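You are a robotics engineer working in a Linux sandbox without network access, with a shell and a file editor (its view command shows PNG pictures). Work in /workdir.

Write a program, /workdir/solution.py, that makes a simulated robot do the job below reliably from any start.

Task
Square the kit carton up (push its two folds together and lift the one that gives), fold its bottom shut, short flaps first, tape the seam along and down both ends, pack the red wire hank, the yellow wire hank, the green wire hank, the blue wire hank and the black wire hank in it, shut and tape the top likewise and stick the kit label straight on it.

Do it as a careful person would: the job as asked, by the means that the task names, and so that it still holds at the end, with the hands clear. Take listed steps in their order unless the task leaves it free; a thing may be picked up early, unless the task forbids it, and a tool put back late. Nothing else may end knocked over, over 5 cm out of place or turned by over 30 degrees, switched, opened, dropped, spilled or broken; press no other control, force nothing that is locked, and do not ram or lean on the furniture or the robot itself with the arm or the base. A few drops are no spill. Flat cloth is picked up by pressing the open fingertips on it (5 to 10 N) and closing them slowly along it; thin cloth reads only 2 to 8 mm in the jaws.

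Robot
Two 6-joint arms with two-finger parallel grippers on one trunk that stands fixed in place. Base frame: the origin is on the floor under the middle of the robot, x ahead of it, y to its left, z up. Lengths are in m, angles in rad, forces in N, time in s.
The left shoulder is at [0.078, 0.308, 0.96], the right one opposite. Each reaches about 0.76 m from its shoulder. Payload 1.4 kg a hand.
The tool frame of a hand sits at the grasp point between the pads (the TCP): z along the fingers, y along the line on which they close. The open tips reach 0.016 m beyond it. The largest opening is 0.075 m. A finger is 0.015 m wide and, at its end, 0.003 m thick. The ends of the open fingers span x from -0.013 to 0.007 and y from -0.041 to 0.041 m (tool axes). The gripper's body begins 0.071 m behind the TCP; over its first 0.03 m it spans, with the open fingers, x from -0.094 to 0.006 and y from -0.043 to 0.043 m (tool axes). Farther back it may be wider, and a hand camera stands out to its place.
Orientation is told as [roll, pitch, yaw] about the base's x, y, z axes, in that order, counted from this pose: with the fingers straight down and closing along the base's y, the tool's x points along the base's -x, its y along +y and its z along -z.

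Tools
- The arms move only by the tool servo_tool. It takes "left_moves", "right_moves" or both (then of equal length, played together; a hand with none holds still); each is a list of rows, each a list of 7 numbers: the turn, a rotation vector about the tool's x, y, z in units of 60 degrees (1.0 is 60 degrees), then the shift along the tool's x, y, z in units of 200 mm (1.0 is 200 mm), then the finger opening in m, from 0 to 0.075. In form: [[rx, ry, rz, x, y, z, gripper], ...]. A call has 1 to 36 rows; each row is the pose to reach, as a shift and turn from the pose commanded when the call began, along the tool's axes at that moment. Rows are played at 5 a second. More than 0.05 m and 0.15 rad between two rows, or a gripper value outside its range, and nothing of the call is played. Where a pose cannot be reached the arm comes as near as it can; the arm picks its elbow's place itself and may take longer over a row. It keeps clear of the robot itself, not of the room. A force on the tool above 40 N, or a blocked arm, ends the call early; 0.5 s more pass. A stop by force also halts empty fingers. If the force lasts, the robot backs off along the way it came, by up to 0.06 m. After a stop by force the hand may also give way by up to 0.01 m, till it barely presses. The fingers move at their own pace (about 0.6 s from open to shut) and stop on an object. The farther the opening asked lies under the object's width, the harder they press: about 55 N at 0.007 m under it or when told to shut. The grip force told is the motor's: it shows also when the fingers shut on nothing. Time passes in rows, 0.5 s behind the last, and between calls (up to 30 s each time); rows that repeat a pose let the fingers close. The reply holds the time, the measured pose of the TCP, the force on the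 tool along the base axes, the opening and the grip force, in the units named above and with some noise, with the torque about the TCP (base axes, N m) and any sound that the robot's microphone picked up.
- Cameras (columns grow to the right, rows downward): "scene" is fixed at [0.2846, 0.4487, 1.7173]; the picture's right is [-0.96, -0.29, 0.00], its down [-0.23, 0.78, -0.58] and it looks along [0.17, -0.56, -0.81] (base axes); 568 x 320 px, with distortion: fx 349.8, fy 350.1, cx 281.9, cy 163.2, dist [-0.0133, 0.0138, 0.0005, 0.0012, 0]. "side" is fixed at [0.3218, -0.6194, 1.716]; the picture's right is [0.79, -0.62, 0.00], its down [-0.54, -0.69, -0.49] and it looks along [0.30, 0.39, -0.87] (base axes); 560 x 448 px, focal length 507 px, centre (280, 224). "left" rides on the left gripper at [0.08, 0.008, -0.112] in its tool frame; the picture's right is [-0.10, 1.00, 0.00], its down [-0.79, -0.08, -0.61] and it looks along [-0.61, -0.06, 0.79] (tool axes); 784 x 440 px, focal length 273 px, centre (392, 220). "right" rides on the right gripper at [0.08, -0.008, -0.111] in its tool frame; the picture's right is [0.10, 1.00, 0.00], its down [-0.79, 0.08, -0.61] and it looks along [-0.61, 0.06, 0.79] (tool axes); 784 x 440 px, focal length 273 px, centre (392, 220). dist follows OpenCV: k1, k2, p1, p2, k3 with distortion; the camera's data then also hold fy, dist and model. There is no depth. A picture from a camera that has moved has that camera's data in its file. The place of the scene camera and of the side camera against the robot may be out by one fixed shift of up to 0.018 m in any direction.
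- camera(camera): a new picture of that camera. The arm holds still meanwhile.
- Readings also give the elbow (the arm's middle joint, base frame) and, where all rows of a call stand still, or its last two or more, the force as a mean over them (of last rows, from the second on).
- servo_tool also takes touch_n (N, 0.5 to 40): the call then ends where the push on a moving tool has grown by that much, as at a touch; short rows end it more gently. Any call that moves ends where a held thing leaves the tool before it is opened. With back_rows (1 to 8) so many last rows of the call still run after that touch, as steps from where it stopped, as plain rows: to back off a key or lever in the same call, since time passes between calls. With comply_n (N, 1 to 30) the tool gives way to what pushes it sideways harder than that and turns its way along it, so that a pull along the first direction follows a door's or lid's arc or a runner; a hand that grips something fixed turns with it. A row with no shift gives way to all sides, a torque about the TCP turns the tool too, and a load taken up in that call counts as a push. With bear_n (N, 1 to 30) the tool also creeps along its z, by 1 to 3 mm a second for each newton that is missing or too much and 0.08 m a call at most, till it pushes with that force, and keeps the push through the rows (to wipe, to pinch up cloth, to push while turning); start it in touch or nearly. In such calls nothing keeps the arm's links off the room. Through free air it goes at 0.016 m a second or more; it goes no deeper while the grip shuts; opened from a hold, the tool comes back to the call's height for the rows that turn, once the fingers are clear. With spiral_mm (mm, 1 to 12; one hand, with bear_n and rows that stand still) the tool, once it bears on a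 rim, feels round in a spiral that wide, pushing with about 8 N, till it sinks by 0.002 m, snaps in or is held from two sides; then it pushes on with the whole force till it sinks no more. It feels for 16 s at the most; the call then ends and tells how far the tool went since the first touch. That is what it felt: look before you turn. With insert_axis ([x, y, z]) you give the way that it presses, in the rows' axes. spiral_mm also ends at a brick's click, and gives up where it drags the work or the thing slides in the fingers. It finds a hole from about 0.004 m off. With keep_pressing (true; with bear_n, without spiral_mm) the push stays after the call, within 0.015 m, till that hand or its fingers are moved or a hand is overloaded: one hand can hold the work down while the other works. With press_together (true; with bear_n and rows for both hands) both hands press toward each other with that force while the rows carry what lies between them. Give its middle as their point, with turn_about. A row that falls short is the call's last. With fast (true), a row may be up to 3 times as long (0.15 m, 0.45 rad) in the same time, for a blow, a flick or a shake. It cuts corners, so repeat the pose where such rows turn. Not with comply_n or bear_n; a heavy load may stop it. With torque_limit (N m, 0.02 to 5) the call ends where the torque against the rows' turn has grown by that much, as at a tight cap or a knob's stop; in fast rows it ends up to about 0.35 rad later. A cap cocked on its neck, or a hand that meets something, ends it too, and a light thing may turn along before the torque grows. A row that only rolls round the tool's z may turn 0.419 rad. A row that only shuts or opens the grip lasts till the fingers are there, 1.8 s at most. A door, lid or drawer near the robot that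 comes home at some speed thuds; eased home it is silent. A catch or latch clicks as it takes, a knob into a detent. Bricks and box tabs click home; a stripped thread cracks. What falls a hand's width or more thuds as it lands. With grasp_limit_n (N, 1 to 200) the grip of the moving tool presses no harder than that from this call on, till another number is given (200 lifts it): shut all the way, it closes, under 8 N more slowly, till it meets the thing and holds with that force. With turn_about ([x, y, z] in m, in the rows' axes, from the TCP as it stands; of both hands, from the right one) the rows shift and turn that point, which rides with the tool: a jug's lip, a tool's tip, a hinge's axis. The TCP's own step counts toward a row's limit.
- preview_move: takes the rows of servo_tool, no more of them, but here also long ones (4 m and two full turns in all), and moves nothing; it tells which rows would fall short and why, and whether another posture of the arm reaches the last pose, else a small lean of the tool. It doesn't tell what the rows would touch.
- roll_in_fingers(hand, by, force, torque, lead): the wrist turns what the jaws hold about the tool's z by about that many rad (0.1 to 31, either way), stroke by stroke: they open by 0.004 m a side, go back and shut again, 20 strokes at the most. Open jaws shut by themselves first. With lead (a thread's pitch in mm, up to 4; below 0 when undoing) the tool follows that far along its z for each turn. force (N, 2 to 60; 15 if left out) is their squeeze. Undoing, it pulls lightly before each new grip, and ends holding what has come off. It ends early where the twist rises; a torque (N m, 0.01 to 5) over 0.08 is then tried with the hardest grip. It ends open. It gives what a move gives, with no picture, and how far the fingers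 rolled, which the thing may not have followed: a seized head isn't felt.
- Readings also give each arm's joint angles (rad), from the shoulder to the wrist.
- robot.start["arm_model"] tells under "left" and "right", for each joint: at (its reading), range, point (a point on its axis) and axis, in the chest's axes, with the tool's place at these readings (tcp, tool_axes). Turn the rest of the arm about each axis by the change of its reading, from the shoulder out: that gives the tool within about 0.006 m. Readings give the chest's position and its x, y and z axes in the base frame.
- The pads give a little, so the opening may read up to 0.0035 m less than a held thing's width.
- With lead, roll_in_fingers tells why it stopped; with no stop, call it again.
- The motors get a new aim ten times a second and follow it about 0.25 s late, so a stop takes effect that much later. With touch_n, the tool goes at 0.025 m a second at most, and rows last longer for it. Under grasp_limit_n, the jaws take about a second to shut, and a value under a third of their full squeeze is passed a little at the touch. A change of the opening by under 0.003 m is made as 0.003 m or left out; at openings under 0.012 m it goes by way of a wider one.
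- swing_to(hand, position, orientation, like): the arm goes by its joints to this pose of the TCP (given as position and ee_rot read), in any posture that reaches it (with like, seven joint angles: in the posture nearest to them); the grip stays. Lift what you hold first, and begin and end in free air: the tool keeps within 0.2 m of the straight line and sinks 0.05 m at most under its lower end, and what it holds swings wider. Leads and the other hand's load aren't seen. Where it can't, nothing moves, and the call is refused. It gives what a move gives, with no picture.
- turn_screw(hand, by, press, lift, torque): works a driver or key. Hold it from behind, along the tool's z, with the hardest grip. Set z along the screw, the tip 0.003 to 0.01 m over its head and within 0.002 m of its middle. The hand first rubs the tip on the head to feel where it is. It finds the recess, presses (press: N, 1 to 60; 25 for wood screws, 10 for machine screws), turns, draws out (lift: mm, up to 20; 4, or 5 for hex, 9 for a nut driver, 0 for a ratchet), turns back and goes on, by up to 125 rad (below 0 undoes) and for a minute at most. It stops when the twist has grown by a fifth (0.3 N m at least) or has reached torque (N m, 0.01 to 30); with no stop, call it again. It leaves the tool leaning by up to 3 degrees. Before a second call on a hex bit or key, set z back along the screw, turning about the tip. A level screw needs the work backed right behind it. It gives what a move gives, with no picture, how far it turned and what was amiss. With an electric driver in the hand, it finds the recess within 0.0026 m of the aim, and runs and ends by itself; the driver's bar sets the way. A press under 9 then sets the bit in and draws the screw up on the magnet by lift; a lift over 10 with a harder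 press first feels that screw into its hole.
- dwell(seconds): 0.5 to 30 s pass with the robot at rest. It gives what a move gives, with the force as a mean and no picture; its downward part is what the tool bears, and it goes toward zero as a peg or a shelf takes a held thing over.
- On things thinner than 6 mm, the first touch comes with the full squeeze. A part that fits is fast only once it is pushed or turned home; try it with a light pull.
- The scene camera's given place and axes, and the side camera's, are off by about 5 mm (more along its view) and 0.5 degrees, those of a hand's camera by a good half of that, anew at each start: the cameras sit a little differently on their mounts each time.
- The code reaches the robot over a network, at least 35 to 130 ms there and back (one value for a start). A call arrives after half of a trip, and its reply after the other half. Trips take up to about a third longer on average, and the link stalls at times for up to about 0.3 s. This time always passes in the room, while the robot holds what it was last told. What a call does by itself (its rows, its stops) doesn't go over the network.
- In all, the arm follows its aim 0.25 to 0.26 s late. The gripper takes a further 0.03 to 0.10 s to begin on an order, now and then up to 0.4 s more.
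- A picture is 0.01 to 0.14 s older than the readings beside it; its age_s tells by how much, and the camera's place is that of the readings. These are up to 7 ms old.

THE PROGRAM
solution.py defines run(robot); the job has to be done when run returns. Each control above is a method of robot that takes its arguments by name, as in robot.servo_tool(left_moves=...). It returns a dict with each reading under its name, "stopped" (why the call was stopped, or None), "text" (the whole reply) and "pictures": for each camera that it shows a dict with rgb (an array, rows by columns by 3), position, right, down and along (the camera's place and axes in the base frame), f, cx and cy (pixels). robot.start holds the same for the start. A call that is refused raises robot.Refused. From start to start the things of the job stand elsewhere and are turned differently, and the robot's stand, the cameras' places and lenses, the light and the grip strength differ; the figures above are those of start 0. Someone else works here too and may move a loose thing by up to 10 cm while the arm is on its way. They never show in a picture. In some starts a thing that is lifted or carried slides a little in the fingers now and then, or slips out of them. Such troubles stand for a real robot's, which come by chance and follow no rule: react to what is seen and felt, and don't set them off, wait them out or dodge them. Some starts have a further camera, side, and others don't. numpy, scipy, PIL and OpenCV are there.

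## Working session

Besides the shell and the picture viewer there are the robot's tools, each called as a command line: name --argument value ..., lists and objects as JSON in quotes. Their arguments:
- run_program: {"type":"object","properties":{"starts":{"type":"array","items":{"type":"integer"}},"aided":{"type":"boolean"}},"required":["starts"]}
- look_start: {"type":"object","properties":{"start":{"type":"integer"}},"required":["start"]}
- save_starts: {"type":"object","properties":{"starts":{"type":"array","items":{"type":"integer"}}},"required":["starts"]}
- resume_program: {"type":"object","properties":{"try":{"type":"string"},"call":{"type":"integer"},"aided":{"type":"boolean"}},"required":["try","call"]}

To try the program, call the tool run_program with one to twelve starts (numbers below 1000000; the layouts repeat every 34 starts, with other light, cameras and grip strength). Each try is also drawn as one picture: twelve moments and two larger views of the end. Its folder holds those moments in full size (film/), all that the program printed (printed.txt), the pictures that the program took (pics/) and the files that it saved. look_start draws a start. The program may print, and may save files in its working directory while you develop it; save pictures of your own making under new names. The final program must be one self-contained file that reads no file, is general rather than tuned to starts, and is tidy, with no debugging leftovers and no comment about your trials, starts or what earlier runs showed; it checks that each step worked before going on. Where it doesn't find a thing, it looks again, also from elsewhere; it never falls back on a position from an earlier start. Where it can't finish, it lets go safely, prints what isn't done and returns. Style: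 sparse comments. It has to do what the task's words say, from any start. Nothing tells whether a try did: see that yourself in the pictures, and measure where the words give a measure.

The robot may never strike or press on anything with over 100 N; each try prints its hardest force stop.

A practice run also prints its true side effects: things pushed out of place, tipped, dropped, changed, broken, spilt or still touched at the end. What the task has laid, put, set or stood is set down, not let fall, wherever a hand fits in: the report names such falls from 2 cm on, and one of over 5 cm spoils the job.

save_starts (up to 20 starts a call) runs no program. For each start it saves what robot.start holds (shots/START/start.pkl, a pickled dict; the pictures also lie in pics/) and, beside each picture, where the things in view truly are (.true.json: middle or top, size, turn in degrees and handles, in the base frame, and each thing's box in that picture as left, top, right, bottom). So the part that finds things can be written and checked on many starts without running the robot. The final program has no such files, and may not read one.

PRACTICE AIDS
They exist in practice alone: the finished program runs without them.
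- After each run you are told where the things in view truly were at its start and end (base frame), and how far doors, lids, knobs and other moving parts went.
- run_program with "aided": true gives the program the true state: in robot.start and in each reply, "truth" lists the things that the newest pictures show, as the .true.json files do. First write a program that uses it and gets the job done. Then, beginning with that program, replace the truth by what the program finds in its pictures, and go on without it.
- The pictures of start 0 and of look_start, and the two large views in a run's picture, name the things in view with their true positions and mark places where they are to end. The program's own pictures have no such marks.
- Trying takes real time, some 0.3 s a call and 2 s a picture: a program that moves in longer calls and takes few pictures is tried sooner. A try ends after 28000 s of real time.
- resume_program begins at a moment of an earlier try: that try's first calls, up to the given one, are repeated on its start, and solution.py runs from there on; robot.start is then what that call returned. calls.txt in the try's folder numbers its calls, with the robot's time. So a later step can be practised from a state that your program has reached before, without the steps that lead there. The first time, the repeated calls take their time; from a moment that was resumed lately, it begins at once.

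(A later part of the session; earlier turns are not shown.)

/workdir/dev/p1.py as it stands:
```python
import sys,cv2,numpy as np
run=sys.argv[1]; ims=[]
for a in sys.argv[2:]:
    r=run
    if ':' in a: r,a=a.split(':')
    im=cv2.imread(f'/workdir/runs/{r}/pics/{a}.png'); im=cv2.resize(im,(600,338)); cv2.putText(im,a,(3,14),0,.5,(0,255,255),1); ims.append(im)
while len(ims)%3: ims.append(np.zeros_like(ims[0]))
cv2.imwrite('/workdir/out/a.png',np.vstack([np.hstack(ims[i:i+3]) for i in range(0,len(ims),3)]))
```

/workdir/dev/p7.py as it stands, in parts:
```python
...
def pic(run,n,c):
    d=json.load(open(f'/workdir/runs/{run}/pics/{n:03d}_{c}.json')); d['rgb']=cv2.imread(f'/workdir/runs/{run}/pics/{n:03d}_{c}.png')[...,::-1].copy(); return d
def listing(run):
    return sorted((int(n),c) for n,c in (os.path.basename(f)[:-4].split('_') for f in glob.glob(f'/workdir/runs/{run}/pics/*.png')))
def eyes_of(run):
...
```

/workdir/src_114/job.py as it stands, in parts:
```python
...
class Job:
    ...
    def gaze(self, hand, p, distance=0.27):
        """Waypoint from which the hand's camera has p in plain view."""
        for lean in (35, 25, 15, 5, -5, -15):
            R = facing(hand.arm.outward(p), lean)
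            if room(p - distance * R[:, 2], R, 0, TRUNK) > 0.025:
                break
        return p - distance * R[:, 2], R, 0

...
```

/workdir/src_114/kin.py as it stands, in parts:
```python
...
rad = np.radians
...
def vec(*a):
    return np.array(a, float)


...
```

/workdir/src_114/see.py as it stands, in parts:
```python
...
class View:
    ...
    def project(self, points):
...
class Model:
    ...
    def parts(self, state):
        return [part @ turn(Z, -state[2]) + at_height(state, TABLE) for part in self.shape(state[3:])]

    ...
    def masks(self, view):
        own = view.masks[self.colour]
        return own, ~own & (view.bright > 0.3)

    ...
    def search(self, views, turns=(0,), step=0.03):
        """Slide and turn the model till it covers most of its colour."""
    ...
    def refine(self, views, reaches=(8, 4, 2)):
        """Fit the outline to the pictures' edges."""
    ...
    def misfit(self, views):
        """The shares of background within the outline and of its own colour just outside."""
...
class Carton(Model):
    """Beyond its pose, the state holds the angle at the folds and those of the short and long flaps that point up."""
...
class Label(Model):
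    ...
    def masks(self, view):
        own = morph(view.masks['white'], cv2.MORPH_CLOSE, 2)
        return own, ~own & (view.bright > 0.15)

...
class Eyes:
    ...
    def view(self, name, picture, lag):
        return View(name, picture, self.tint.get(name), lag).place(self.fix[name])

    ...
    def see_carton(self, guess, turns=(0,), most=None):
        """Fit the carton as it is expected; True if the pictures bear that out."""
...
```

```bash
cd /workdir; sed -n '/    def hinge_height/,/    def find_flaps/p' src/job.py; cd runs; for r in 114_start196 114_start170; do echo $r; grep -v "servo_tool$\|camera$" $r/calls.txt | cut -c1-200 | tr '\n' ';'; echo; ls $r/pics/*.png | xargs -n1 basename | sed 's/.png//; s/_left/L/; s/_right/R/; s/_scene/s/; s/_side/d/' | grep -v "[sd]" | tr '\n' ' '; echo; done
```

```text
    def hinge_height(self):
        return TABLE + HIGH + (FLAP - 0.003 if self.eyes.carton.rest == 'inverted' else 0)

    def finger_on_flap(self, hand, c, across, half, angle, force=0.0, out=0.0, up=0.0):
        inward = -hand.sign * across
        along = Z * np.cos(rad(angle)) + inward * np.sin(rad(angle))
        normal = inward * np.cos(rad(angle)) - Z * np.sin(rad(angle))
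        ahead = cross(across, Z)
        R = tool_axes(leaning(inward, np.interp(angle, (93, 120, 153), (32, 18, 6))) + 0.28 * ahead, x=-ahead)
        p = c - (half + out) * inward + 0.054 * along - 0.005 * normal + up * Z
        if range_from(hand, p) > 0.55:
            R = hand.arm.eased(tip(p, R)[0], R, spare=0.15)
        return tip(p, R, 0, force * normal)

    def way_round(self, start, end):
        """Poses (x, y, heading) from start to end in which the box keeps clear of all else."""
        blocks, options = self.eyes.fixtures() + self.eyes.hank_blocks(), []
        for shift, share in product(sheet((0.08, 0.08), count=5), (0.5, 0, 1)):
            via = start + (end - start) * (0.5, 0.5, share) + shift
            way = np.vstack([np.linspace(start, via, 6), np.linspace(via, end, 6)[1:]])
            free = clearance(np.array([at_height(pose, TABLE) + sheet((0.1, 0.07), pose[2], 9) for pose in way]), blocks).min(1)
            lacks = (short_of(free.min(), min(0.03, free[0], free[-1])) + short_of(via[0], min(self.eyes.front + 0.1, start[0], end[0]))
                     + short_of(0.52, range_from(self.right, via)) * (norm(shift) > 0))
            options.append((10 * lacks + norm(shift) + 0.02 * abs(share - 0.5), way[1:]))
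        return min(options, key=lambda o: o[0])[1]

    def shove_box(self, place, seam):
        """Slide the box between two fingertips, as its long flaps lie too low for a grip."""
        rig, (c, ahead, _) = self.rig, self.lid()
        if not self.confirm({h: at_wall(h, c + 0.08 * Z, ahead, 0.06) for h in self.hands}):
            return
        c, ahead, _ = self.lid()
        turning = wrap(heading(seam) - heading(ahead), np.pi)
        start, end, turned = c - 0.03 * Z, at_height(place, c[2] - 0.03), turn(Z, turning) @ ahead
        rig.move({h: [at_wall(h, start, ahead, 0.02)] for h in self.hands})
        rig.settle(*self.hands)
        rig.move({h: [at_wall(h, start, ahead), at_wall(h, start, ahead, 0, 5), at_wall(h, end, turned, 0, 5)] for h in self.hands}, step=0.006, hold=2)
        rig.move({h: [at_wall(h, end, turned, 0, 1), at_wall(h, end, turned, 0.025), at_wall(h, end + 0.11 * Z, turned, 0.06)] for h in self.hands}, step=0.015)
        self.eyes.carton.state[:3] = *place[:2], self.eyes.carton.state[2] + turning
        self.locate()

    def carry_box(self, place, seam, exactly=False):
        """Carry the open box by a long flap till it stands at that place, its seam that way."""
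        rig, eyes, L, R = self.rig, self.eyes, self.left, self.right

        def on_flap(middle, along, up=0.0, g=None):
            bent = turn(along, -eyes.carton.bend(cross(eyes.carton.along(seam + az(rad(70))), Z)))
            return at_height(middle, self.hinge_height() + up) + (WIDE / 2 + 0.002) * cross(along, Z) + 0.056 * bent @ Z, bent @ facing(along, 20), g

        def as_found(*args):
            return on_flap(eyes.carton.origin, eyes.carton.along(seam + az(rad(70))), *args)
        for _ in range(7):
            way = place - eyes.carton.origin
            off = norm(way), abs(wrap(eyes.carton.state[2] - heading(seam), np.pi))
            if np.less(off, (0.014, 0.08) if exactly else (0.035, 0.28)).all():
                return
            if eyes.carton.state[[5, 7]].max() > rad(25):
                self.shove_box(place, seam)
                continue
            if not self.confirm({L: (vec(0.36, 0.15, 1.02), None, None), R: as_found(0.06, 0.05)}, self.hinge_height() + 0.11):
                continue
            rig.move({R: [as_found(0.04), as_found()]})
            rig.go(R, g=0, hold=4)
            start = np.r_[eyes.carton.origin[:2], heading(seam) + wrap(heading(eyes.carton.along(seam + az(rad(70)))) - heading(seam))]
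            poses = self.way_round(start, np.r_[(place + 0.005 * unit(way))[:2], heading(seam)])
            rig.move({R: [as_found(0.008)] + [on_flap(pose, az(pose[2]), 0.008) for pose in poses]})
            rig.settle(R)
            rig.go(R, R.p - 0.008 * Z)
            rig.go(R, g=0.04, hold=3)
            rig.go(R, R.p + 0.06 * Z)
            eyes.carton.state[:3] = *place[:2], heading(seam)
            self.locate()
        raise Failed('the box cannot be set in its place')

    def fold_pair(self, long, most, place, seam):
        """Fold two opposite flaps in, one with each hand."""
        rig, eyes = self.rig, self.eyes

        def across():
            return cross(Z, eyes.carton.along()) if long else eyes.carton.along(Y)

        def on(hand, *args, **more):
            c = at_height(eyes.carton.origin, self.hinge_height() + BOARD * long)
            return self.finger_on_flap(hand, c, across(), (WIDE if long else LONG) / 2, *args, **more)
        for _ in range(4):
            self.carry_box(place, seam, exactly=long)
            if self.confirm({h: on(h, 0, out=0.04, up=0.08) for h in self.hands}, self.hinge_height() + 0.12):
                break
        rig.move({h: [on(h, 0, out=0.03, up=0.07)] for h in self.hands})
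        left_to_do = self.hands
        for _ in range(4 if long else 1):
            rest = {h: np.degrees(eyes.carton.bend(h.sign * across())) for h in left_to_do}
            going = [h for h in left_to_do if not long or rest[h] > max(rest.values()) - 25]
            rig.move({h: [on(h, 0, out=0.02), on(h, max(rest[h] - 10, 0), out=0.02)] for h in going})
            rig.settle(*going)
            for sweep in np.linspace(1 / 16, 1, 16).reshape(4, 4):
                if going:
                    rig.move({h: [on(h, rest[h] + k * (most - rest[h]), min(k * most / 3, 7.5 if long else 5)) for k in sweep]
                              for h in going}, step=0.012)
                    stalled = [h for h in going if max((h.p - h.pos) @ unit(h.push[:3]), h.pos[2] - h.p[2]) > 0.022]
                    if not long and (stalled or max(norm((h.p - h.pos) * LEVEL) for h in going) > 0.022):
                        stalled = going
                    going = [h for h in going if h not in stalled]
                    if stalled:
                        rig.move({h: [on(h, 0, out=0.02, up=0.01)] for h in stalled}, step=0.015)
            left_to_do = [h for h in left_to_do if h not in going]
            if not left_to_do:
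                return on
            for h in going:
                eyes.carton.state[eyes.carton.flap(h.sign * across())] = rad(most)
            eyes.see_carton(eyes.carton)
        rig.move({h: [on(h, 0, out=0.02, up=0.02), on(h, 0, out=0.04, up=0.08)] for h in self.hands}, step=0.015)

    def spread_long(self):
        """Bend the long flaps a little outward, so that the short ones pass between them."""
        self.carry_box(self.berth, -self.left.arm.outward(self.berth))
        c, across = at_height(self.eyes.carton.origin, self.hinge_height()), cross(Z, self.eyes.carton.along())

        def inside(hand, out, up, force=0.0):
            outward, ahead = hand.sign * across, cross(across, Z)
            return tip(c + out * outward + up * Z, tool_axes(leaning(-outward, 12) + 0.25 * ahead, x=-ahead), 0, force * outward)
        self.fly({h: inside(h, 0.06, 0.11) for h in self.hands}, c[2] + 0.13)
        self.rig.move({h: [inside(h, 0.047, 0.085)] for h in self.hands})
        self.rig.settle(*self.hands)
        self.rig.move({h: [inside(h, 0.045, 0.05), inside(h, 0.095, 0.046, 1.5)] for h in self.hands}, step=0.01, hold=10)
        self.rig.move({h: [inside(h, 0.058, 0.05), inside(h, 0.058, 0.12)] for h in self.hands}, step=0.015)

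    def fold_short(self):
        """Fold the short flaps so far in that they spring back to level."""
        rig, eyes = self.rig, self.eyes
        place, seam = (self.berth, -self.left.arm.outward(self.berth)) if eyes.carton.sealed else (self.bench, Y)
        for _ in range(4):
            on = self.fold_pair(False, 157, place, seam)
            if on:
                rig.call('dwell', seconds=5)
                rig.move({h: [on(h, 125), on(h, 100), on(h, 70, up=0.04)] for h in self.hands}, step=0.012)
            folded = copy(eyes.carton)
            folded.state[[4, 6]] = rad(87)
            self.overlook(folded.origin, 0.27)
            if not eyes.see_carton(folded, most=0.12):
                self.find_flaps([4, 6], (87, 0))
            least = eyes.carton.state[[4, 6]].min()
            if on and least > rad(76):
                return
            if least < rad(25):
                self.spread_long()
        raise Failed('the short flaps do not stay folded')

    def lid(self):
        """Middle of the shut flaps' top, the seam's direction and the one to its left."""
        box = self.eyes.carton
        return at_height(box.origin, self.hinge_height() + 0.005), box.along(), cross(Z, box.along())

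    def bar(self, across, up=0.0, force=0.0, along=-0.06, lean=62):
        """The shut left fingers, laid from the left onto the top of the box."""
        c, s, w = self.lid()
        slant = np.interp(self.spot[0], (0.42, 0.465), (-0.1, 0.3))
        return tip(c + along * s + across * w + (up + 0.003) * Z, tool_axes(leaning(-w, lean) + slant * s, x=-s), 0, -force * Z)

    def hold_down(self, ahead=0.0):
        self.rig.go(self.left, push=self.left.firmly(ahead * self.lid()[1] - Z))

    def fold_long(self):
        """Shut the long flaps and leave the left fingers lying across both."""
        rig, eyes, L, R = self.rig, self.eyes, self.left, self.right
        for _ in range(3):
            if self.fold_pair(True, 92, self.spot, seam_at(R, self.spot, eyes.carton.sealed)):
                w, shut = self.lid()[2], copy(eyes.carton)
                rig.move({L: [self.bar(0.025, 0.008, 2, -0.005, 40), self.bar(0.02, 0.008, 2), self.bar(-0.015, 0.007, 2), self.bar(-0.015, 0, 3)]}, step=0.015)
                self.hold_down()
                rig.move({R: [(R.p + 0.04 * Z - 0.03 * w, None, None), (R.p + 0.1 * Z - 0.12 * w, None, OPEN)]})
                shut.state[4:] = np.pi / 2
                if eyes.see_carton(shut, most=0.35) and eyes.carton.state[4:].min() > rad(78):
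                    return
                self.let_go_of_lid()
            self.find_flaps([5, 7], (45, 10))
            if eyes.carton.state[[4, 6]].min() < rad(84) and eyes.carton.state[[5, 7]].max() < rad(25):
                self.fold_short()
        raise Failed('the long flaps cannot be shut')

    def let_go_of_lid(self):
        L = self.left
        self.rig.move({L: [(L.p + 0.025 * Z, None, None), self.bar(0.18, 0.12, lean=35)]})

    def find_flaps(self, pair, angles):
114_start196
88 157.5 s dwell;122 202.3 s dwell;287 457.8 s swing_to;361 588.0 s dwell;
000L 000R 002L 003R 006L 007R 010L 011R 014L 015R 018L 019R 028L 043L 049L 062L 065L 066R 075L 076R 080L 081R 112L 113R 117L 118R 129L 130R 134L 135R 149L 150R 154L 155R 165L 166R 170L 171R 186L 187R 192L 193R 201R 205R 242L 243R 247R 250L 251R 261L 262R 266L 267R 278L 279R 286L 291L 294L 295R 303L 306L 313L 314R 323L 326L 333L 334R 342L 345L 352L 353R 361L 364L 367L 374L 375R 383L 385L 386R 400L 401R 405L 406R 416L 417R 421L 422R 436L 437R 442L 443R 447L 448R 461L 462R 467L 468R 472L 473R 486L 487R 492L 493R 
114_start170
152 227.9 s swing_to;159 249.1 s dwell;184 281.9 s swing_to;195 298.0 s dwell;251 370.2 s swing_to;371 547.5 s swing_to;617 944.0 s dwell;
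000L 000R 002L 003R 006L 007R 010L 011R 014L 015R 018L 019R 029L 037L 047L 052L 058L 065L 074L 079L 095L 102L 108L 116L 124L 126L 127R 136L 137R 141L 142R 151L 152R 156L 157R 191L 192R 196L 197R 209L 210R 215L 216R 229L 230R 234L 235R 245L 246R 250L 251R 265L 266R 272L 273R 285L 286R 292L 293R 301R 304R 326L 327R 333L 334R 342R 345R 365L 366R 372L 373R 381R 384R 403L 404R 410L 411R 415L 416R 424L 425R 429L 430R 443L 444R 449L 450R 458R 461R 495L 496R 500R 503L 504R 513L 514R 518L 519R 529L 530R 537L 543L 544R 552L 557L 561L 569L 570R 578L 583L 591L 592R 600L 604L 608L 613L 615L 616R 624L 629L 636L 637R 645L 647L 648R 661L 662R 666L 667R 677L 678R 682L 683R 696L 697R 703L 704R 711R 714R 747L 748R 752R 755L 756R 759L 760R 768L 769R 779L 780R 788L 789R 792L 793R 800L 801R 804L 805R 
```

```bash
cd /workdir/dev; python p1.py 114_start196 383_left 405_left 406_right 416_left 417_right 421_left 422_right 436_left 437_right 438_scene 442_left 443_right 461_left 462_right 463_scene; sed -n 372,462p ../runs/114_start196/calls.txt | tr '\n' ';' | sed 's/ s servo_tool//g; s/ s camera/c/g'
```

```text
372 600.0c;373 601.7;374 603.7;375 607.9;376 609.0;377 610.0;378 611.8;379 613.2;380 613.3c;381 613.5c;382 613.6c;383 613.7c;384 616.9;385 617.0c;386 617.1c;387 617.2c;388 617.3c;389 618.5;390 620.0;391 621.0;392 622.0;393 624.0;394 625.7;395 627.3;396 628.9;397 632.3;398 633.3;399 635.5;400 635.6c;401 635.7c;402 635.8c;403 636.0c;404 639.2;405 642.2;406 642.3c;407 642.5c;408 642.6c;409 642.7c;410 649.4;411 649.4c;412 649.6c;413 649.7c;414 649.9c;415 651.1;416 652.9;417 653.9;418 656.0;419 657.6;420 659.2;421 660.8;422 664.2;423 665.2;424 667.5;425 667.5c;426 667.7c;427 667.8c;428 667.9c;429 671.2;430 674.5;431 674.6c;432 674.7c;433 674.9c;434 675.0c;435 682.0;436 682.2c;437 682.3c;438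 682.4c;439 682.5c;440 683.7;441 685.5;442 686.5;443 688.5;444 690.1;445 691.7;446 693.4;447 696.8;448 697.8;449 700.0;450 700.1c;451 700.2c;452 700.3c;453 700.4c;454 703.7;455 706.8;456 706.9c;457 707.0c;458 707.4c;459 707.5c;460 713.2;461 714.8;462 717.9;
```

View /workdir/out/a.png

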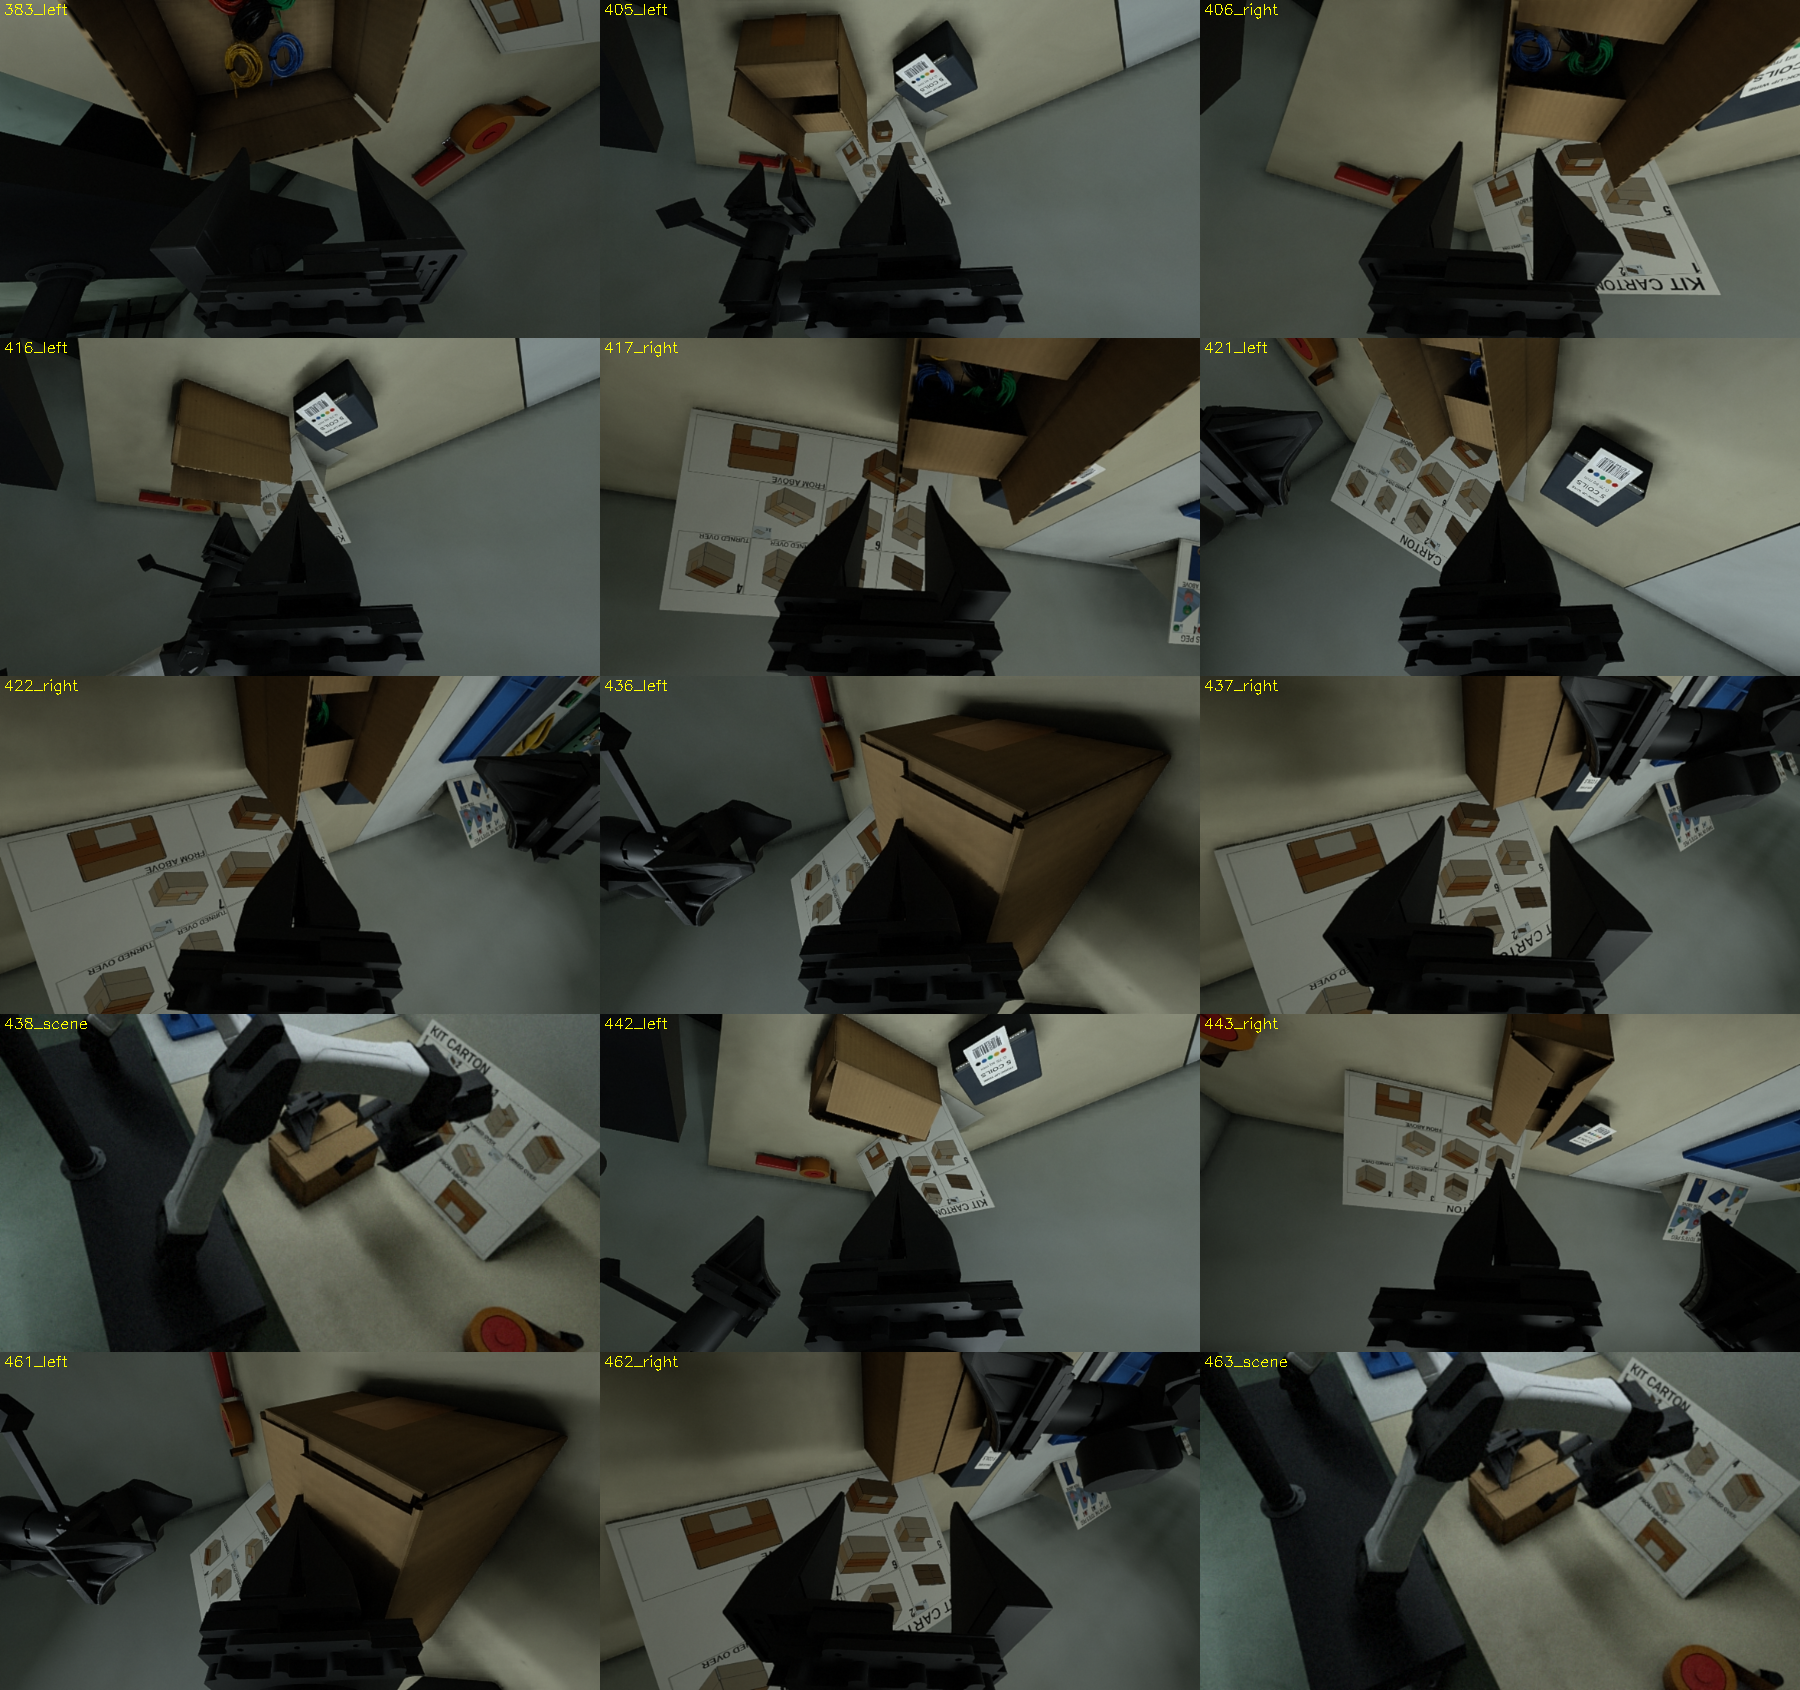

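```bash
cd /workdir/dev; sed -n '/^class Model/,/^class Gun/p' ../src/see.py; sed -n '/    def look/,/    def see_fixture/p' ../src/see.py | head -90
```

```text
class Model:
    """Convex parts of one colour. state: x, y, heading, then what else of its shape is fitted."""
    colour, spread, least, most = 'card', (), 25, 0.25

    def __init__(self, *state):
        self.state = vec(*state)

    def parts(self, state):
        return [part @ turn(Z, -state[2]) + at_height(state, TABLE) for part in self.shape(state[3:])]

    @property
    def origin(self):
        return at_height(self.state, TABLE)

    @property
    def axes(self):
        return turn(Z, self.state[2])

    def along(self, toward=X):
        """Its long axis, the way round that points toward that direction."""
        return self.axes[:, 0] * (1 if self.axes[:, 0] @ toward >= 0 else -1)

    def gap(self, other):
        """About how far its parts lie from the other's."""
        return norm(self.origin - other.origin) + 0.12 * abs(wrap(self.state[2] - other.state[2], np.pi))

    def masks(self, view):
        own = view.masks[self.colour]
        return own, ~own & (view.bright > 0.3)

    def outline(self, view, reach):
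        """Points on the outline (as pairs of corners and a share), their normals, and that edge in the picture."""
        parts = self.parts(self.state)
        corners = np.vstack(parts)
        uv, first, hulls, marks = view.project(corners), 0, [], []
        for part in parts:
            a = first + cv2.convexHull(uv[first:first + len(part)].astype('f4'), returnPoints=False).ravel()
            b = np.roll(a, -1)
            first += len(part)
            if view.depth(part).min() > 0.02:
                length = np.hypot(*(uv[b] - uv[a]).T) + 1e-9
                normals = (uv[b] - uv[a])[:, ::-1] * (1, -1) / length[:, None]
                hulls.append((normals, (normals * uv[a]).sum(1)))
                for i, j, n, count in zip(a, b, normals, np.minimum(np.round(length / 7), 14).astype(int)):
                    marks += [(i, j, (k + 0.5) / count, *n) for k in range(count)]
        marks = np.array(marks).reshape(-1, 5)
        uv, normals = view.project(between(corners, marks)), marks[:, 3:]
        seen = view.inside(uv, 3)
        for sides, offsets in hulls:
            seen &= ((uv + 0.3 * normals) @ sides.T > offsets).any(1)
        marks, uv = marks[seen], uv[seen]
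        steps = np.arange(-reach - 2, reach + 3.6, 0.5)
        line = uv[:, None] + steps[:, None] * marks[:, None, 3:]
        own, behind = (view.sample(mask, line) & view.inside(line) for mask in self.masks(view))
        edge = own[:, :-11] & own[:, 2:-9] & own[:, 4:-7] & ~own[:, 5:-6] & behind[:, 9:-2] & behind[:, 11:]
        nearest = np.where(edge, np.abs(steps[4:-7]), 1e3).argmin(1)
        found = line[np.arange(len(line)), nearest + 4] + 0.25 * marks[:, 3:]
        return marks[edge.any(1)], found[edge.any(1)]

    def cover(self, views):
        """A function of the state: its own colour less the background within the outline, in shares of all seen."""
        maps = []
        for view in views:
            own, behind = self.masks(view)
            maps.append(cv2.resize(own.astype('f4') - behind, None, fx=0.5, fy=0.5, interpolation=cv2.INTER_AREA))
        sizes = None

        def score(state):
            nonlocal sizes
            parts, sums = self.parts(state), []
            for view, values in zip(views, maps):
                canvas = np.zeros(values.shape, 'u1')
                for part in parts:
                    uv = np.clip(view.project(part) * 4 - 2, -3e4, 3e4).astype('i4')
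                    cv2.fillConvexPoly(canvas, cv2.convexHull(uv), 1, cv2.LINE_8, 3)
                sums.append(cv2.mean(values, canvas)[0] * cv2.countNonZero(canvas))
            if sizes is None:
                sizes = vec(*[(v.f[0] / max(norm(self.origin - v.at), 0.3)) ** 2 / 4 for v in views])
            return float((sums / sizes).mean())
        return score

    def search(self, views, turns=(0,), step=0.03):
        """Slide and turn the model till it covers most of its colour."""
        score, results = self.cover(views), []
        moves = np.eye(3, len(self.state)) * vec(1, 1, 9)[:, None]

        def climb(state, sizes):
            best = score(state)
            for size in sizes:
                for _ in range(6):
                    value, k = max((score(state + size * m), k) for k, m in enumerate([*moves, *-moves]))
                    if value <= best:
                        break
                    best, state = value, state + size * [*moves, *-moves][k]
            return best, state
        for angle in turns:
            results.append(climb(self.state + angle * moves[2] / 9, (step, step / 2)))
        self.score, self.state = climb(max(results, key=lambda r: r[0])[1], (step / 4, step / 8))
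        return self

    def refine(self, views, reaches=(8, 4, 2)):
        """Fit the outline to the pictures' edges."""
        guess, spread = self.state, np.r_[0.03, 0.03, 0.2, self.spread]
        for reach in reaches:
            edges = [(view, *self.outline(view, reach)) for view in views]

            def misses(x):
                corners = np.vstack(self.parts(guess + x * spread))
                return np.concatenate([edge_misses(corners, *e) for e in edges]) / 2
            x, errors = fit(misses, (self.state - guess) / spread, 0.15 * reach + 0.2)
            self.state = guess + x * spread
        self.support = int((errors < 0.75).sum())
        return self

    def misfit(self, views):
        """The shares of background within the outline and of its own colour just outside."""
        within, around = np.ones(2), np.ones(2)
        for view in views:
            canvas = np.zeros(view.bright.shape, 'u1')
            for part in self.parts(self.state):
                cv2.fillConvexPoly(canvas, cv2.convexHull(np.clip(view.project(part).round(), -3e4, 3e4).astype('i4')), 1)
            own, behind = self.masks(view)
            inner = morph(canvas, cv2.MORPH_ERODE, 2)
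            ring = morph(canvas, cv2.MORPH_DILATE, 6) & ~morph(canvas, cv2.MORPH_DILATE, 2)
            within += behind[inner].sum(), own[inner].sum()
            around += own[ring].sum(), behind[ring].sum()
        return within[0] / within.sum(), around[0] / around.sum()


def between(corners, marks):
    a, b = corners[marks[:, 0].astype(int)], corners[marks[:, 1].astype(int)]
    return a + (b - a) * marks[:, 2:3]


def edge_misses(corners, view, marks, found):
    return ((view.project(between(corners, marks)) - found) * marks[:, 3:]).sum(1)


class Carton(Model):
    """Beyond its pose, the state holds the angle at the folds and those of the short and long flaps that point up."""
    RESTS = {'lying': np.eye(3), 'inverted': turn(X, -np.pi / 2), 'upright': turn(X, np.pi / 2), 'on end': turn(Y, np.pi / 2)}

    def __init__(self, rest, middle, angle, walls=90, short=0, long=0, sealed=False, give=(8, 8, 8)):
        super().__init__(*middle[:2], angle, *rad([walls, short, long, short, long]))
        self.rest, self.sealed, self.spread = rest, sealed, rad([*give, *give[1:]])

    def shape(self, angles):
        walls = X * np.cos(angles[0]) + Z * np.sin(angles[0])
        inward = cross(Y, walls)
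        lift = BOARD / 2 * np.cos(angles[0]) ** 2 * Z
        panels = [(-WIDE / 2 * walls - lift, X, Z), (-LONG / 2 * X + lift, walls, inward),
                  (WIDE / 2 * walls + lift, X, -Z), (LONG / 2 * X - lift, walls, -inward)]
        parts = []
        for k, (middle, along, inward) in enumerate(panels):
            width, hinge = (WIDE, HIGH / 2 - BOARD) if k % 2 else (LONG, HIGH / 2)
            parts.append(brick(middle, (width / 2, hinge, BOARD / 2), np.array([along, Y, inward])))
            for end in (-1, 1):
                angle = angles[(2, 1, 4, 3)[k]] if (end < 0) == (self.rest == 'inverted') else np.pi / 2 * self.sealed
                out = end * Y * np.cos(angle) + inward * np.sin(angle)
                parts.append(brick(middle + end * hinge * Y + FLAP / 2 * out, (width / 2 - 0.002, FLAP / 2, BOARD / 2),
                                   np.array([along, out, cross(along, out)])))
        parts = np.array(parts) @ self.RESTS[self.rest].T
        return parts - parts[..., 2].min() * Z

    def flap(self, side):
        """Where the state holds the flap that points up on that side."""
        x, y = side @ self.axes[:, :2]
        return (6 if x > 0 else 4) if abs(x) > abs(y) else 5 if (y < 0) == (self.rest == 'inverted') else 7

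    def bend(self, side):
        """How far that flap is bent in, if it is more than a little."""
        angle = self.state[self.flap(side)]
        return angle * (angle > rad(12))

    def blocks(self):
        corners = self.shape(self.state[3:]).reshape(-1, 3)
        return [block(self.origin, TABLE + corners[:, 2].max(), self.along(), np.abs(corners[:, :2]).max(0))]


class Gun(Model):
    def look(self, *names):
        self.views = {name: self.view(*self.shoot(name)) for name in names or self.fix}
        return list(self.views.values())

    def sight_hanks(self, views, radius):
        sightings = []
        for colour in COLOURS:
            found = [(view, colour, uv, p) for view in views for uv, p in view.hanks(colour)]
            if found:
                found = [found[i] for i in agreed([f[3] for f in found], radius)]
                weights = [(view.f[0] / norm(p - view.at)) ** 2 for view, _, _, p in found]
                self.hanks[colour] = np.average([f[3] for f in found], 0, weights)
                sightings += [f[:3] for f in found]
        return sightings

    def adjust(self, views, sightings, models, reach):
        """Fit the cameras' mounts, the joints' offsets and the things' places to all views at once."""
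        blocks = [(HAND_SPREAD if name in SIDES else FIXED_SPREAD, 0 * fix, fix) for name, fix in self.fix.items()]
        blocks += [(vec(0.1, 0.1, 0.002), at_height(p, HANK_Z), p) for p in self.hanks.values()]
        blocks += [(np.r_[0.1, 0.1, 1, m.spread], m.state.copy(), m.state) for m in models]
        fringe = np.full(len(self.fix), 0.5)
        blocks += [(0 * fringe + 0.4, fringe.copy(), fringe)]
        spread, prior, now = (np.concatenate(column) for column in zip(*blocks))
        edges = [[(view, *m.outline(view, reach)) for view in views] for m in models]
        placed = {}

        def misses(x):
            for (_, _, values), new in zip(blocks, np.split(prior + x * spread, np.cumsum([len(b[0]) for b in blocks]))):
                values[:] = new
            for view in views:
                if not np.array_equal(placed.get(view), self.fix[view.name]):
                    placed[view] = self.fix[view.name].copy()
                    view.place(placed[view])
            pixels = [view.project(self.hanks[colour]) - uv for view, colour, uv in sightings]
            for m, seen in zip(models, edges):
                corners, inset = np.vstack(m.parts(m.state)), dict(zip(self.fix, fringe))
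                pixels += [0.4 * (edge_misses(corners, *e) - inset[e[0].name]) for e in seen]
            return np.concatenate([np.zeros(1), *pixels]) / 0.6
        return float(np.percentile(fit(misses, (now - prior) / spread, 0.5 * reach + 0.5)[1], 85))

    def find_flat(self, views):
        start = peak(blur(votes(views, 'card', TABLE + 0.008) - votes(views, 'tape', TABLE + 0.008), 14))
        return Carton('lying', start, 0, walls=2, give=(0.5, 0.1, 0.1)).search(views, rad([0, 45, 90, 135]))

    def face_flat(self, views, flat):
        """Of the upper layer's two panels the short one lies at the low fold; a slot parts their flaps."""
        def slot(offset):
            spots = np.array([[(offset + a, side * b, 0.009) for side in (-1, 1) for b in np.linspace(0.052, 0.104, 9)]
                              for a in np.linspace(-0.012, 0.012, 25)]) @ flat.axes.T + flat.origin
            depths = []
            for view in views:
                uv = view.project(spots)
                values = view.sample(view.bright, uv)
                clear = view.sample(view.masks['card'], uv)[[0, -1]].all(0) & view.inside(uv).all(0)
                if clear.sum() > 4:
                    profile = values[:, clear].mean(1)
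                    depths.append(1 - profile.min() / np.median(profile))
            return np.mean(depths) if depths else 0
        if slot(0.03) > slot(-0.03):
            flat.state[2] += np.pi
        flat.state[2] = wrap(flat.state[2])

    def find_gun(self, views):
        start = peak(blur(votes(views, 'tape', TABLE + 0.045), 9))
        return Gun(*start[:2], 0).search(views, rad(np.arange(0, 360, 45)), 0.02).refine(views)

    def find_label(self, views):
        slate, white = votes(views, 'slate', LABEL_Z), votes(views, 'white', LABEL_Z)
        feeder = peak(blur(slate, 8))
        start = peak((blur(white, 4) - blur(white, 12)) * near(feeder, 0.11))
        label = Label(*start[:2], heading(feeder - start)).search(views, rad([0, -40, 40]), 0.012).refine(views)
        if label.axes[:, 0] @ (feeder - label.origin) < 0:
            label.state[2] += np.pi
        return label

    def fixtures(self):
        return self.gun.blocks() + self.label.blocks() + TRUNK + self.board

    def from_leaflet(self, points):
        """How far the points keep in front of the leaflet, which leans back from its foot."""
        centre, _, back, half, _ = self.board[0]
        return ((centre - points[:, :2]) @ back - half[0] + 0.43 * (points[:, 2] - TABLE)).min()

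    def hank_blocks(self, but=None):
        return [block(p, TABLE + 0.026, radius=0.026) for colour, p in self.hanks.items() if colour != but]

    def blocks(self, but):
        sticky = block(self.label.origin, LABEL_Z + 0.004, self.label.along(), (0.045, 0.028), 0.008)
        return self.hank_blocks(but) + self.carton.blocks() + self.fixtures() + [sticky]
```

```bash
cd /workdir/dev; sed -n '/    def see_carton/,/    def see_hank/p' ../src/see.py; grep -n "def borne_out" -A10 ../src/see.py; cat > p25.py <<'E'
from p7 import *
run='114_start196'; E=eyes_of(run); L=listing(run)
for n in (436,461,486):
    views=[E.view(c,pic(run,m,c),0) for m,c in L if n<=m<n+4]
    E.look=lambda *a:views
    shut=Carton('upright',vec(0.433,-0.131,0.74),rad(9),sealed=True); shut.state[4:]=np.pi/2; E.carton=shut
    m=copy(shut).search(views,(0,)); print(n,'search',m.state[:2].round(3),np.degrees(m.state[2:]).round())
    m.refine(views); print('  refine',m.state[:2].round(3),np.degrees(m.state[2:]).round(),m.support,np.round(m.misfit(views),2),[np.round(m.misfit([v]),2) for v in views])
    print('  ',E.see_carton(shut,most=0.35),np.degrees(E.carton.state[2:]).round())
ims=[]
for v,c in zip(views,('left','right','scene','side')):
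    im=pic(run,486+len(ims),c)['rgb'][...,::-1].copy(); im[v.masks['card']]=(0.5*im[v.masks['card']]+(0,100,0)).astype('u1')
    for part in m.parts(m.state): cv2.polylines(im,[cv2.convexHull(v.project(part).astype('i4'))],True,(0,0,255))
    ims.append(cv2.resize(im,(784,440)))
cv2.imwrite('/workdir/out/a.png',np.vstack([np.hstack(ims[:2]),np.hstack(ims[2:])]))
E
python p25.py
```

```text
    def see_carton(self, guess, turns=(0,), most=None):
        """Fit the carton as it is expected; True if the pictures bear that out."""
        views, self.carton = self.look(), guess
        found = copy(guess).search(views, turns).refine(views)
        if not self.borne_out(found, views, most):
            return False
        self.carton = found
        return True

    def find_carton(self, shapes):
        """Seek it all over the table, in each of these shapes."""
        views, found = self.look(), []
        for shape in map(copy, shapes):
            z = (TABLE + shape.blocks()[0][1]) / 2
            start = peak(blur(votes(views, 'card', z) - votes(views, 'tape', z), 14) * (clearance(GRID + TABLE * Z, self.board) > 0))
            shape.state = np.r_[start[:2], shape.state[2:]]
            found.append(shape.search(views, rad([0, 45, 90, 135, 180, 225, 270, 315])).refine(views))
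        best = min(found, key=lambda shape: sum(shape.misfit(views)))
        if not self.borne_out(best, views):
            return False
        self.carton = best
        return True

    def see_fixture(self, name, find):
        """Fit the gun or the label anew: near where it was, else anywhere."""
        every, found = self.look(), copy(getattr(self, name))
        sight = np.vstack(found.parts(found.state)).mean(0)
        views = [view for view in every if clearance(np.linspace(view.at, sight, 60), self.carton.blocks()).min() > 0] or every
        if not self.borne_out(found.search(views, step=0.015).refine(views), views):
            found = find(every)
            if not self.borne_out(found, views):
                return False
        setattr(self, name, found)
        return True

    def butt(self):
        """Where the gripped handle's end shows in the right hand's picture: its top row and middle column."""
        rows, columns = np.nonzero(morph(self.look('right')[0].masks['red'], cv2.MORPH_OPEN, 8))
        return vec(np.percentile(rows, 1), np.median(columns)) if len(rows) else np.zeros(2)

    def see_hank(self, colour, cameras):
561:    def borne_out(self, model, views, most=None):
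562-        misfit = model.misfit(views)
563-        print(type(model).__name__, getattr(model, 'rest', ''), model.state[:2].round(3), np.degrees(model.state[2:]).round(), model.support, np.round(misfit, 2))
564-        return model.support > model.least and max(misfit) < (most or model.most)
565-
566-    def see_carton(self, guess, turns=(0,), most=None):
567-        """Fit the carton as it is expected; True if the pictures bear that out."""
568-        views, self.carton = self.look(), guess
569-        found = copy(guess).search(views, turns).refine(views)
570-        if not self.borne_out(found, views, most):
571-            return False
436 search [ 0.426 -0.131] [ 7. 90. 90. 90. 90. 90.]
  refine [ 0.429 -0.134] [ 8. 93. 90. 90. 90. 89.] 115 [0.03 0.38] [array([0.01, 0.71]), array([0.1 , 0.09]), array([0.02, 0.03]), array([0.03, 0.  ])]
   False [ 9. 90. 90. 90. 90. 90.]
461 search [ 0.426 -0.131] [ 7. 90. 90. 90. 90. 90.]
  refine [ 0.428 -0.133] [ 8. 93. 90. 90. 90. 89.] 116 [0.03 0.38] [array([0.01, 0.7 ]), array([0.08, 0.06]), array([0.02, 0.04]), array([0.03, 0.  ])]
   False [ 9. 90. 90. 90. 90. 90.]
486 search [ 0.426 -0.131] [ 7. 90. 90. 90. 90. 90.]
  refine [ 0.428 -0.133] [ 8. 93. 90. 90. 90. 89.] 109 [0.03 0.39] [array([0.01, 0.7 ]), array([0.09, 0.08]), array([0.02, 0.03]), array([0.03, 0.  ])]
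   False [ 9. 90. 90. 90. 90. 90.]
```

View /workdir/out/a.png

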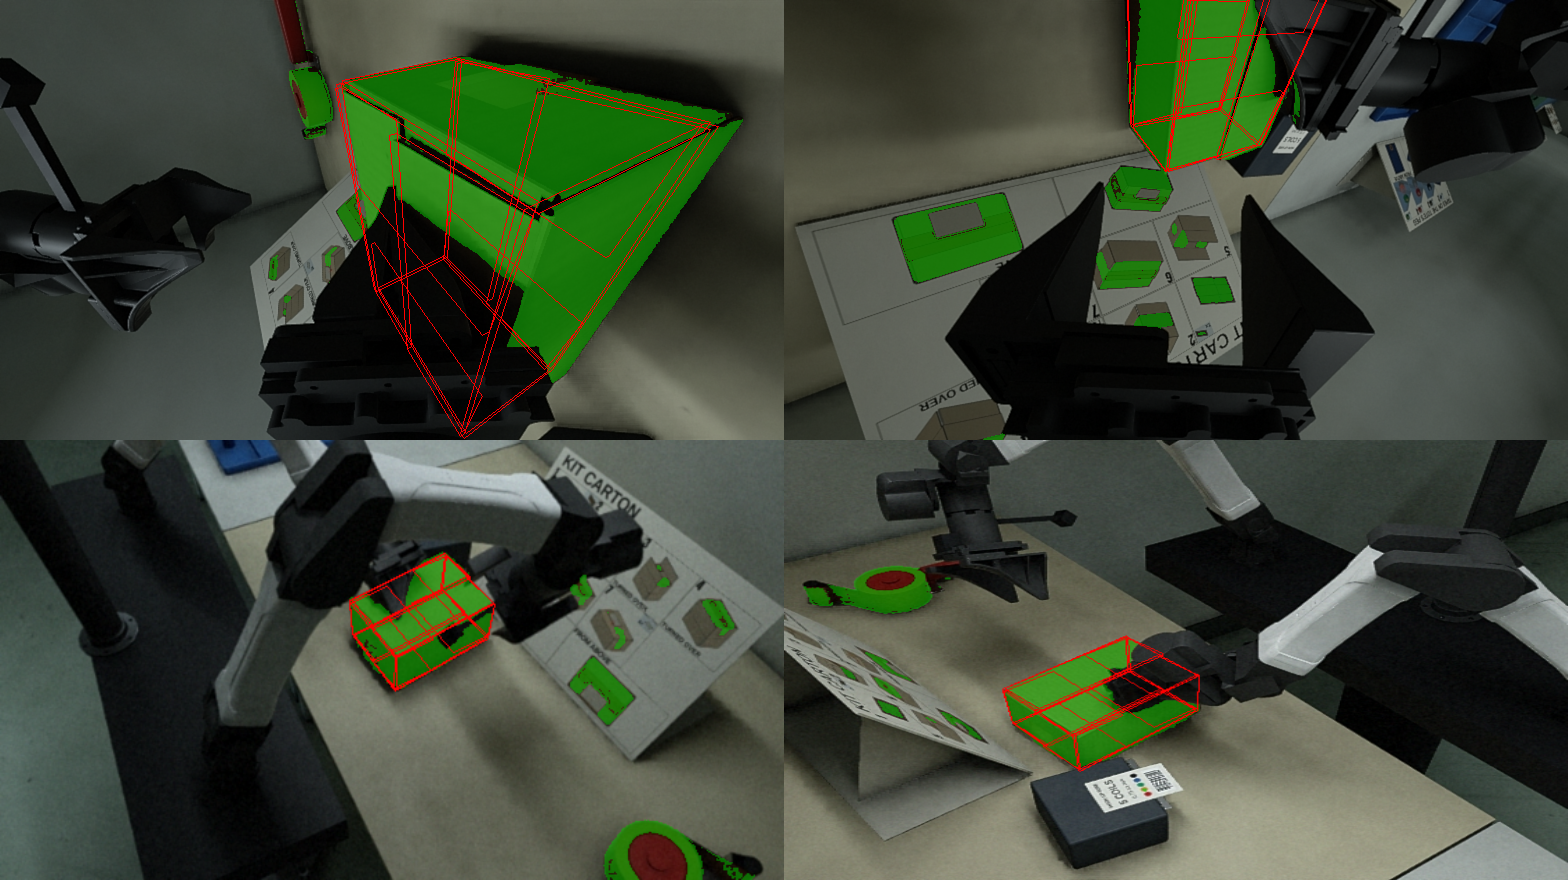

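```bash
cd /workdir; grep -n "most=0.35\|most=" src/job.py src/see.py; sed -n '/def see_carton/,/^    def /p' src/see.py
```

```text
src/job.py:618:            if not eyes.see_carton(folded, most=0.12):
src/job.py:651:                if eyes.see_carton(shut, most=0.35) and eyes.carton.state[4:].min() > rad(78):
src/job.py:875:                if eyes.see_carton(eyes.carton, most=0.35) and norm(eyes.carton.origin - self.spot) < 0.025:
src/see.py:561:    def borne_out(self, model, views, most=None):
src/see.py:566:    def see_carton(self, guess, turns=(0,), most=None):
    def see_carton(self, guess, turns=(0,), most=None):
        """Fit the carton as it is expected; True if the pictures bear that out."""
        views, self.carton = self.look(), guess
        found = copy(guess).search(views, turns).refine(views)
        if not self.borne_out(found, views, most):
            return False
        self.carton = found
        return True

    def find_carton(self, shapes):
```

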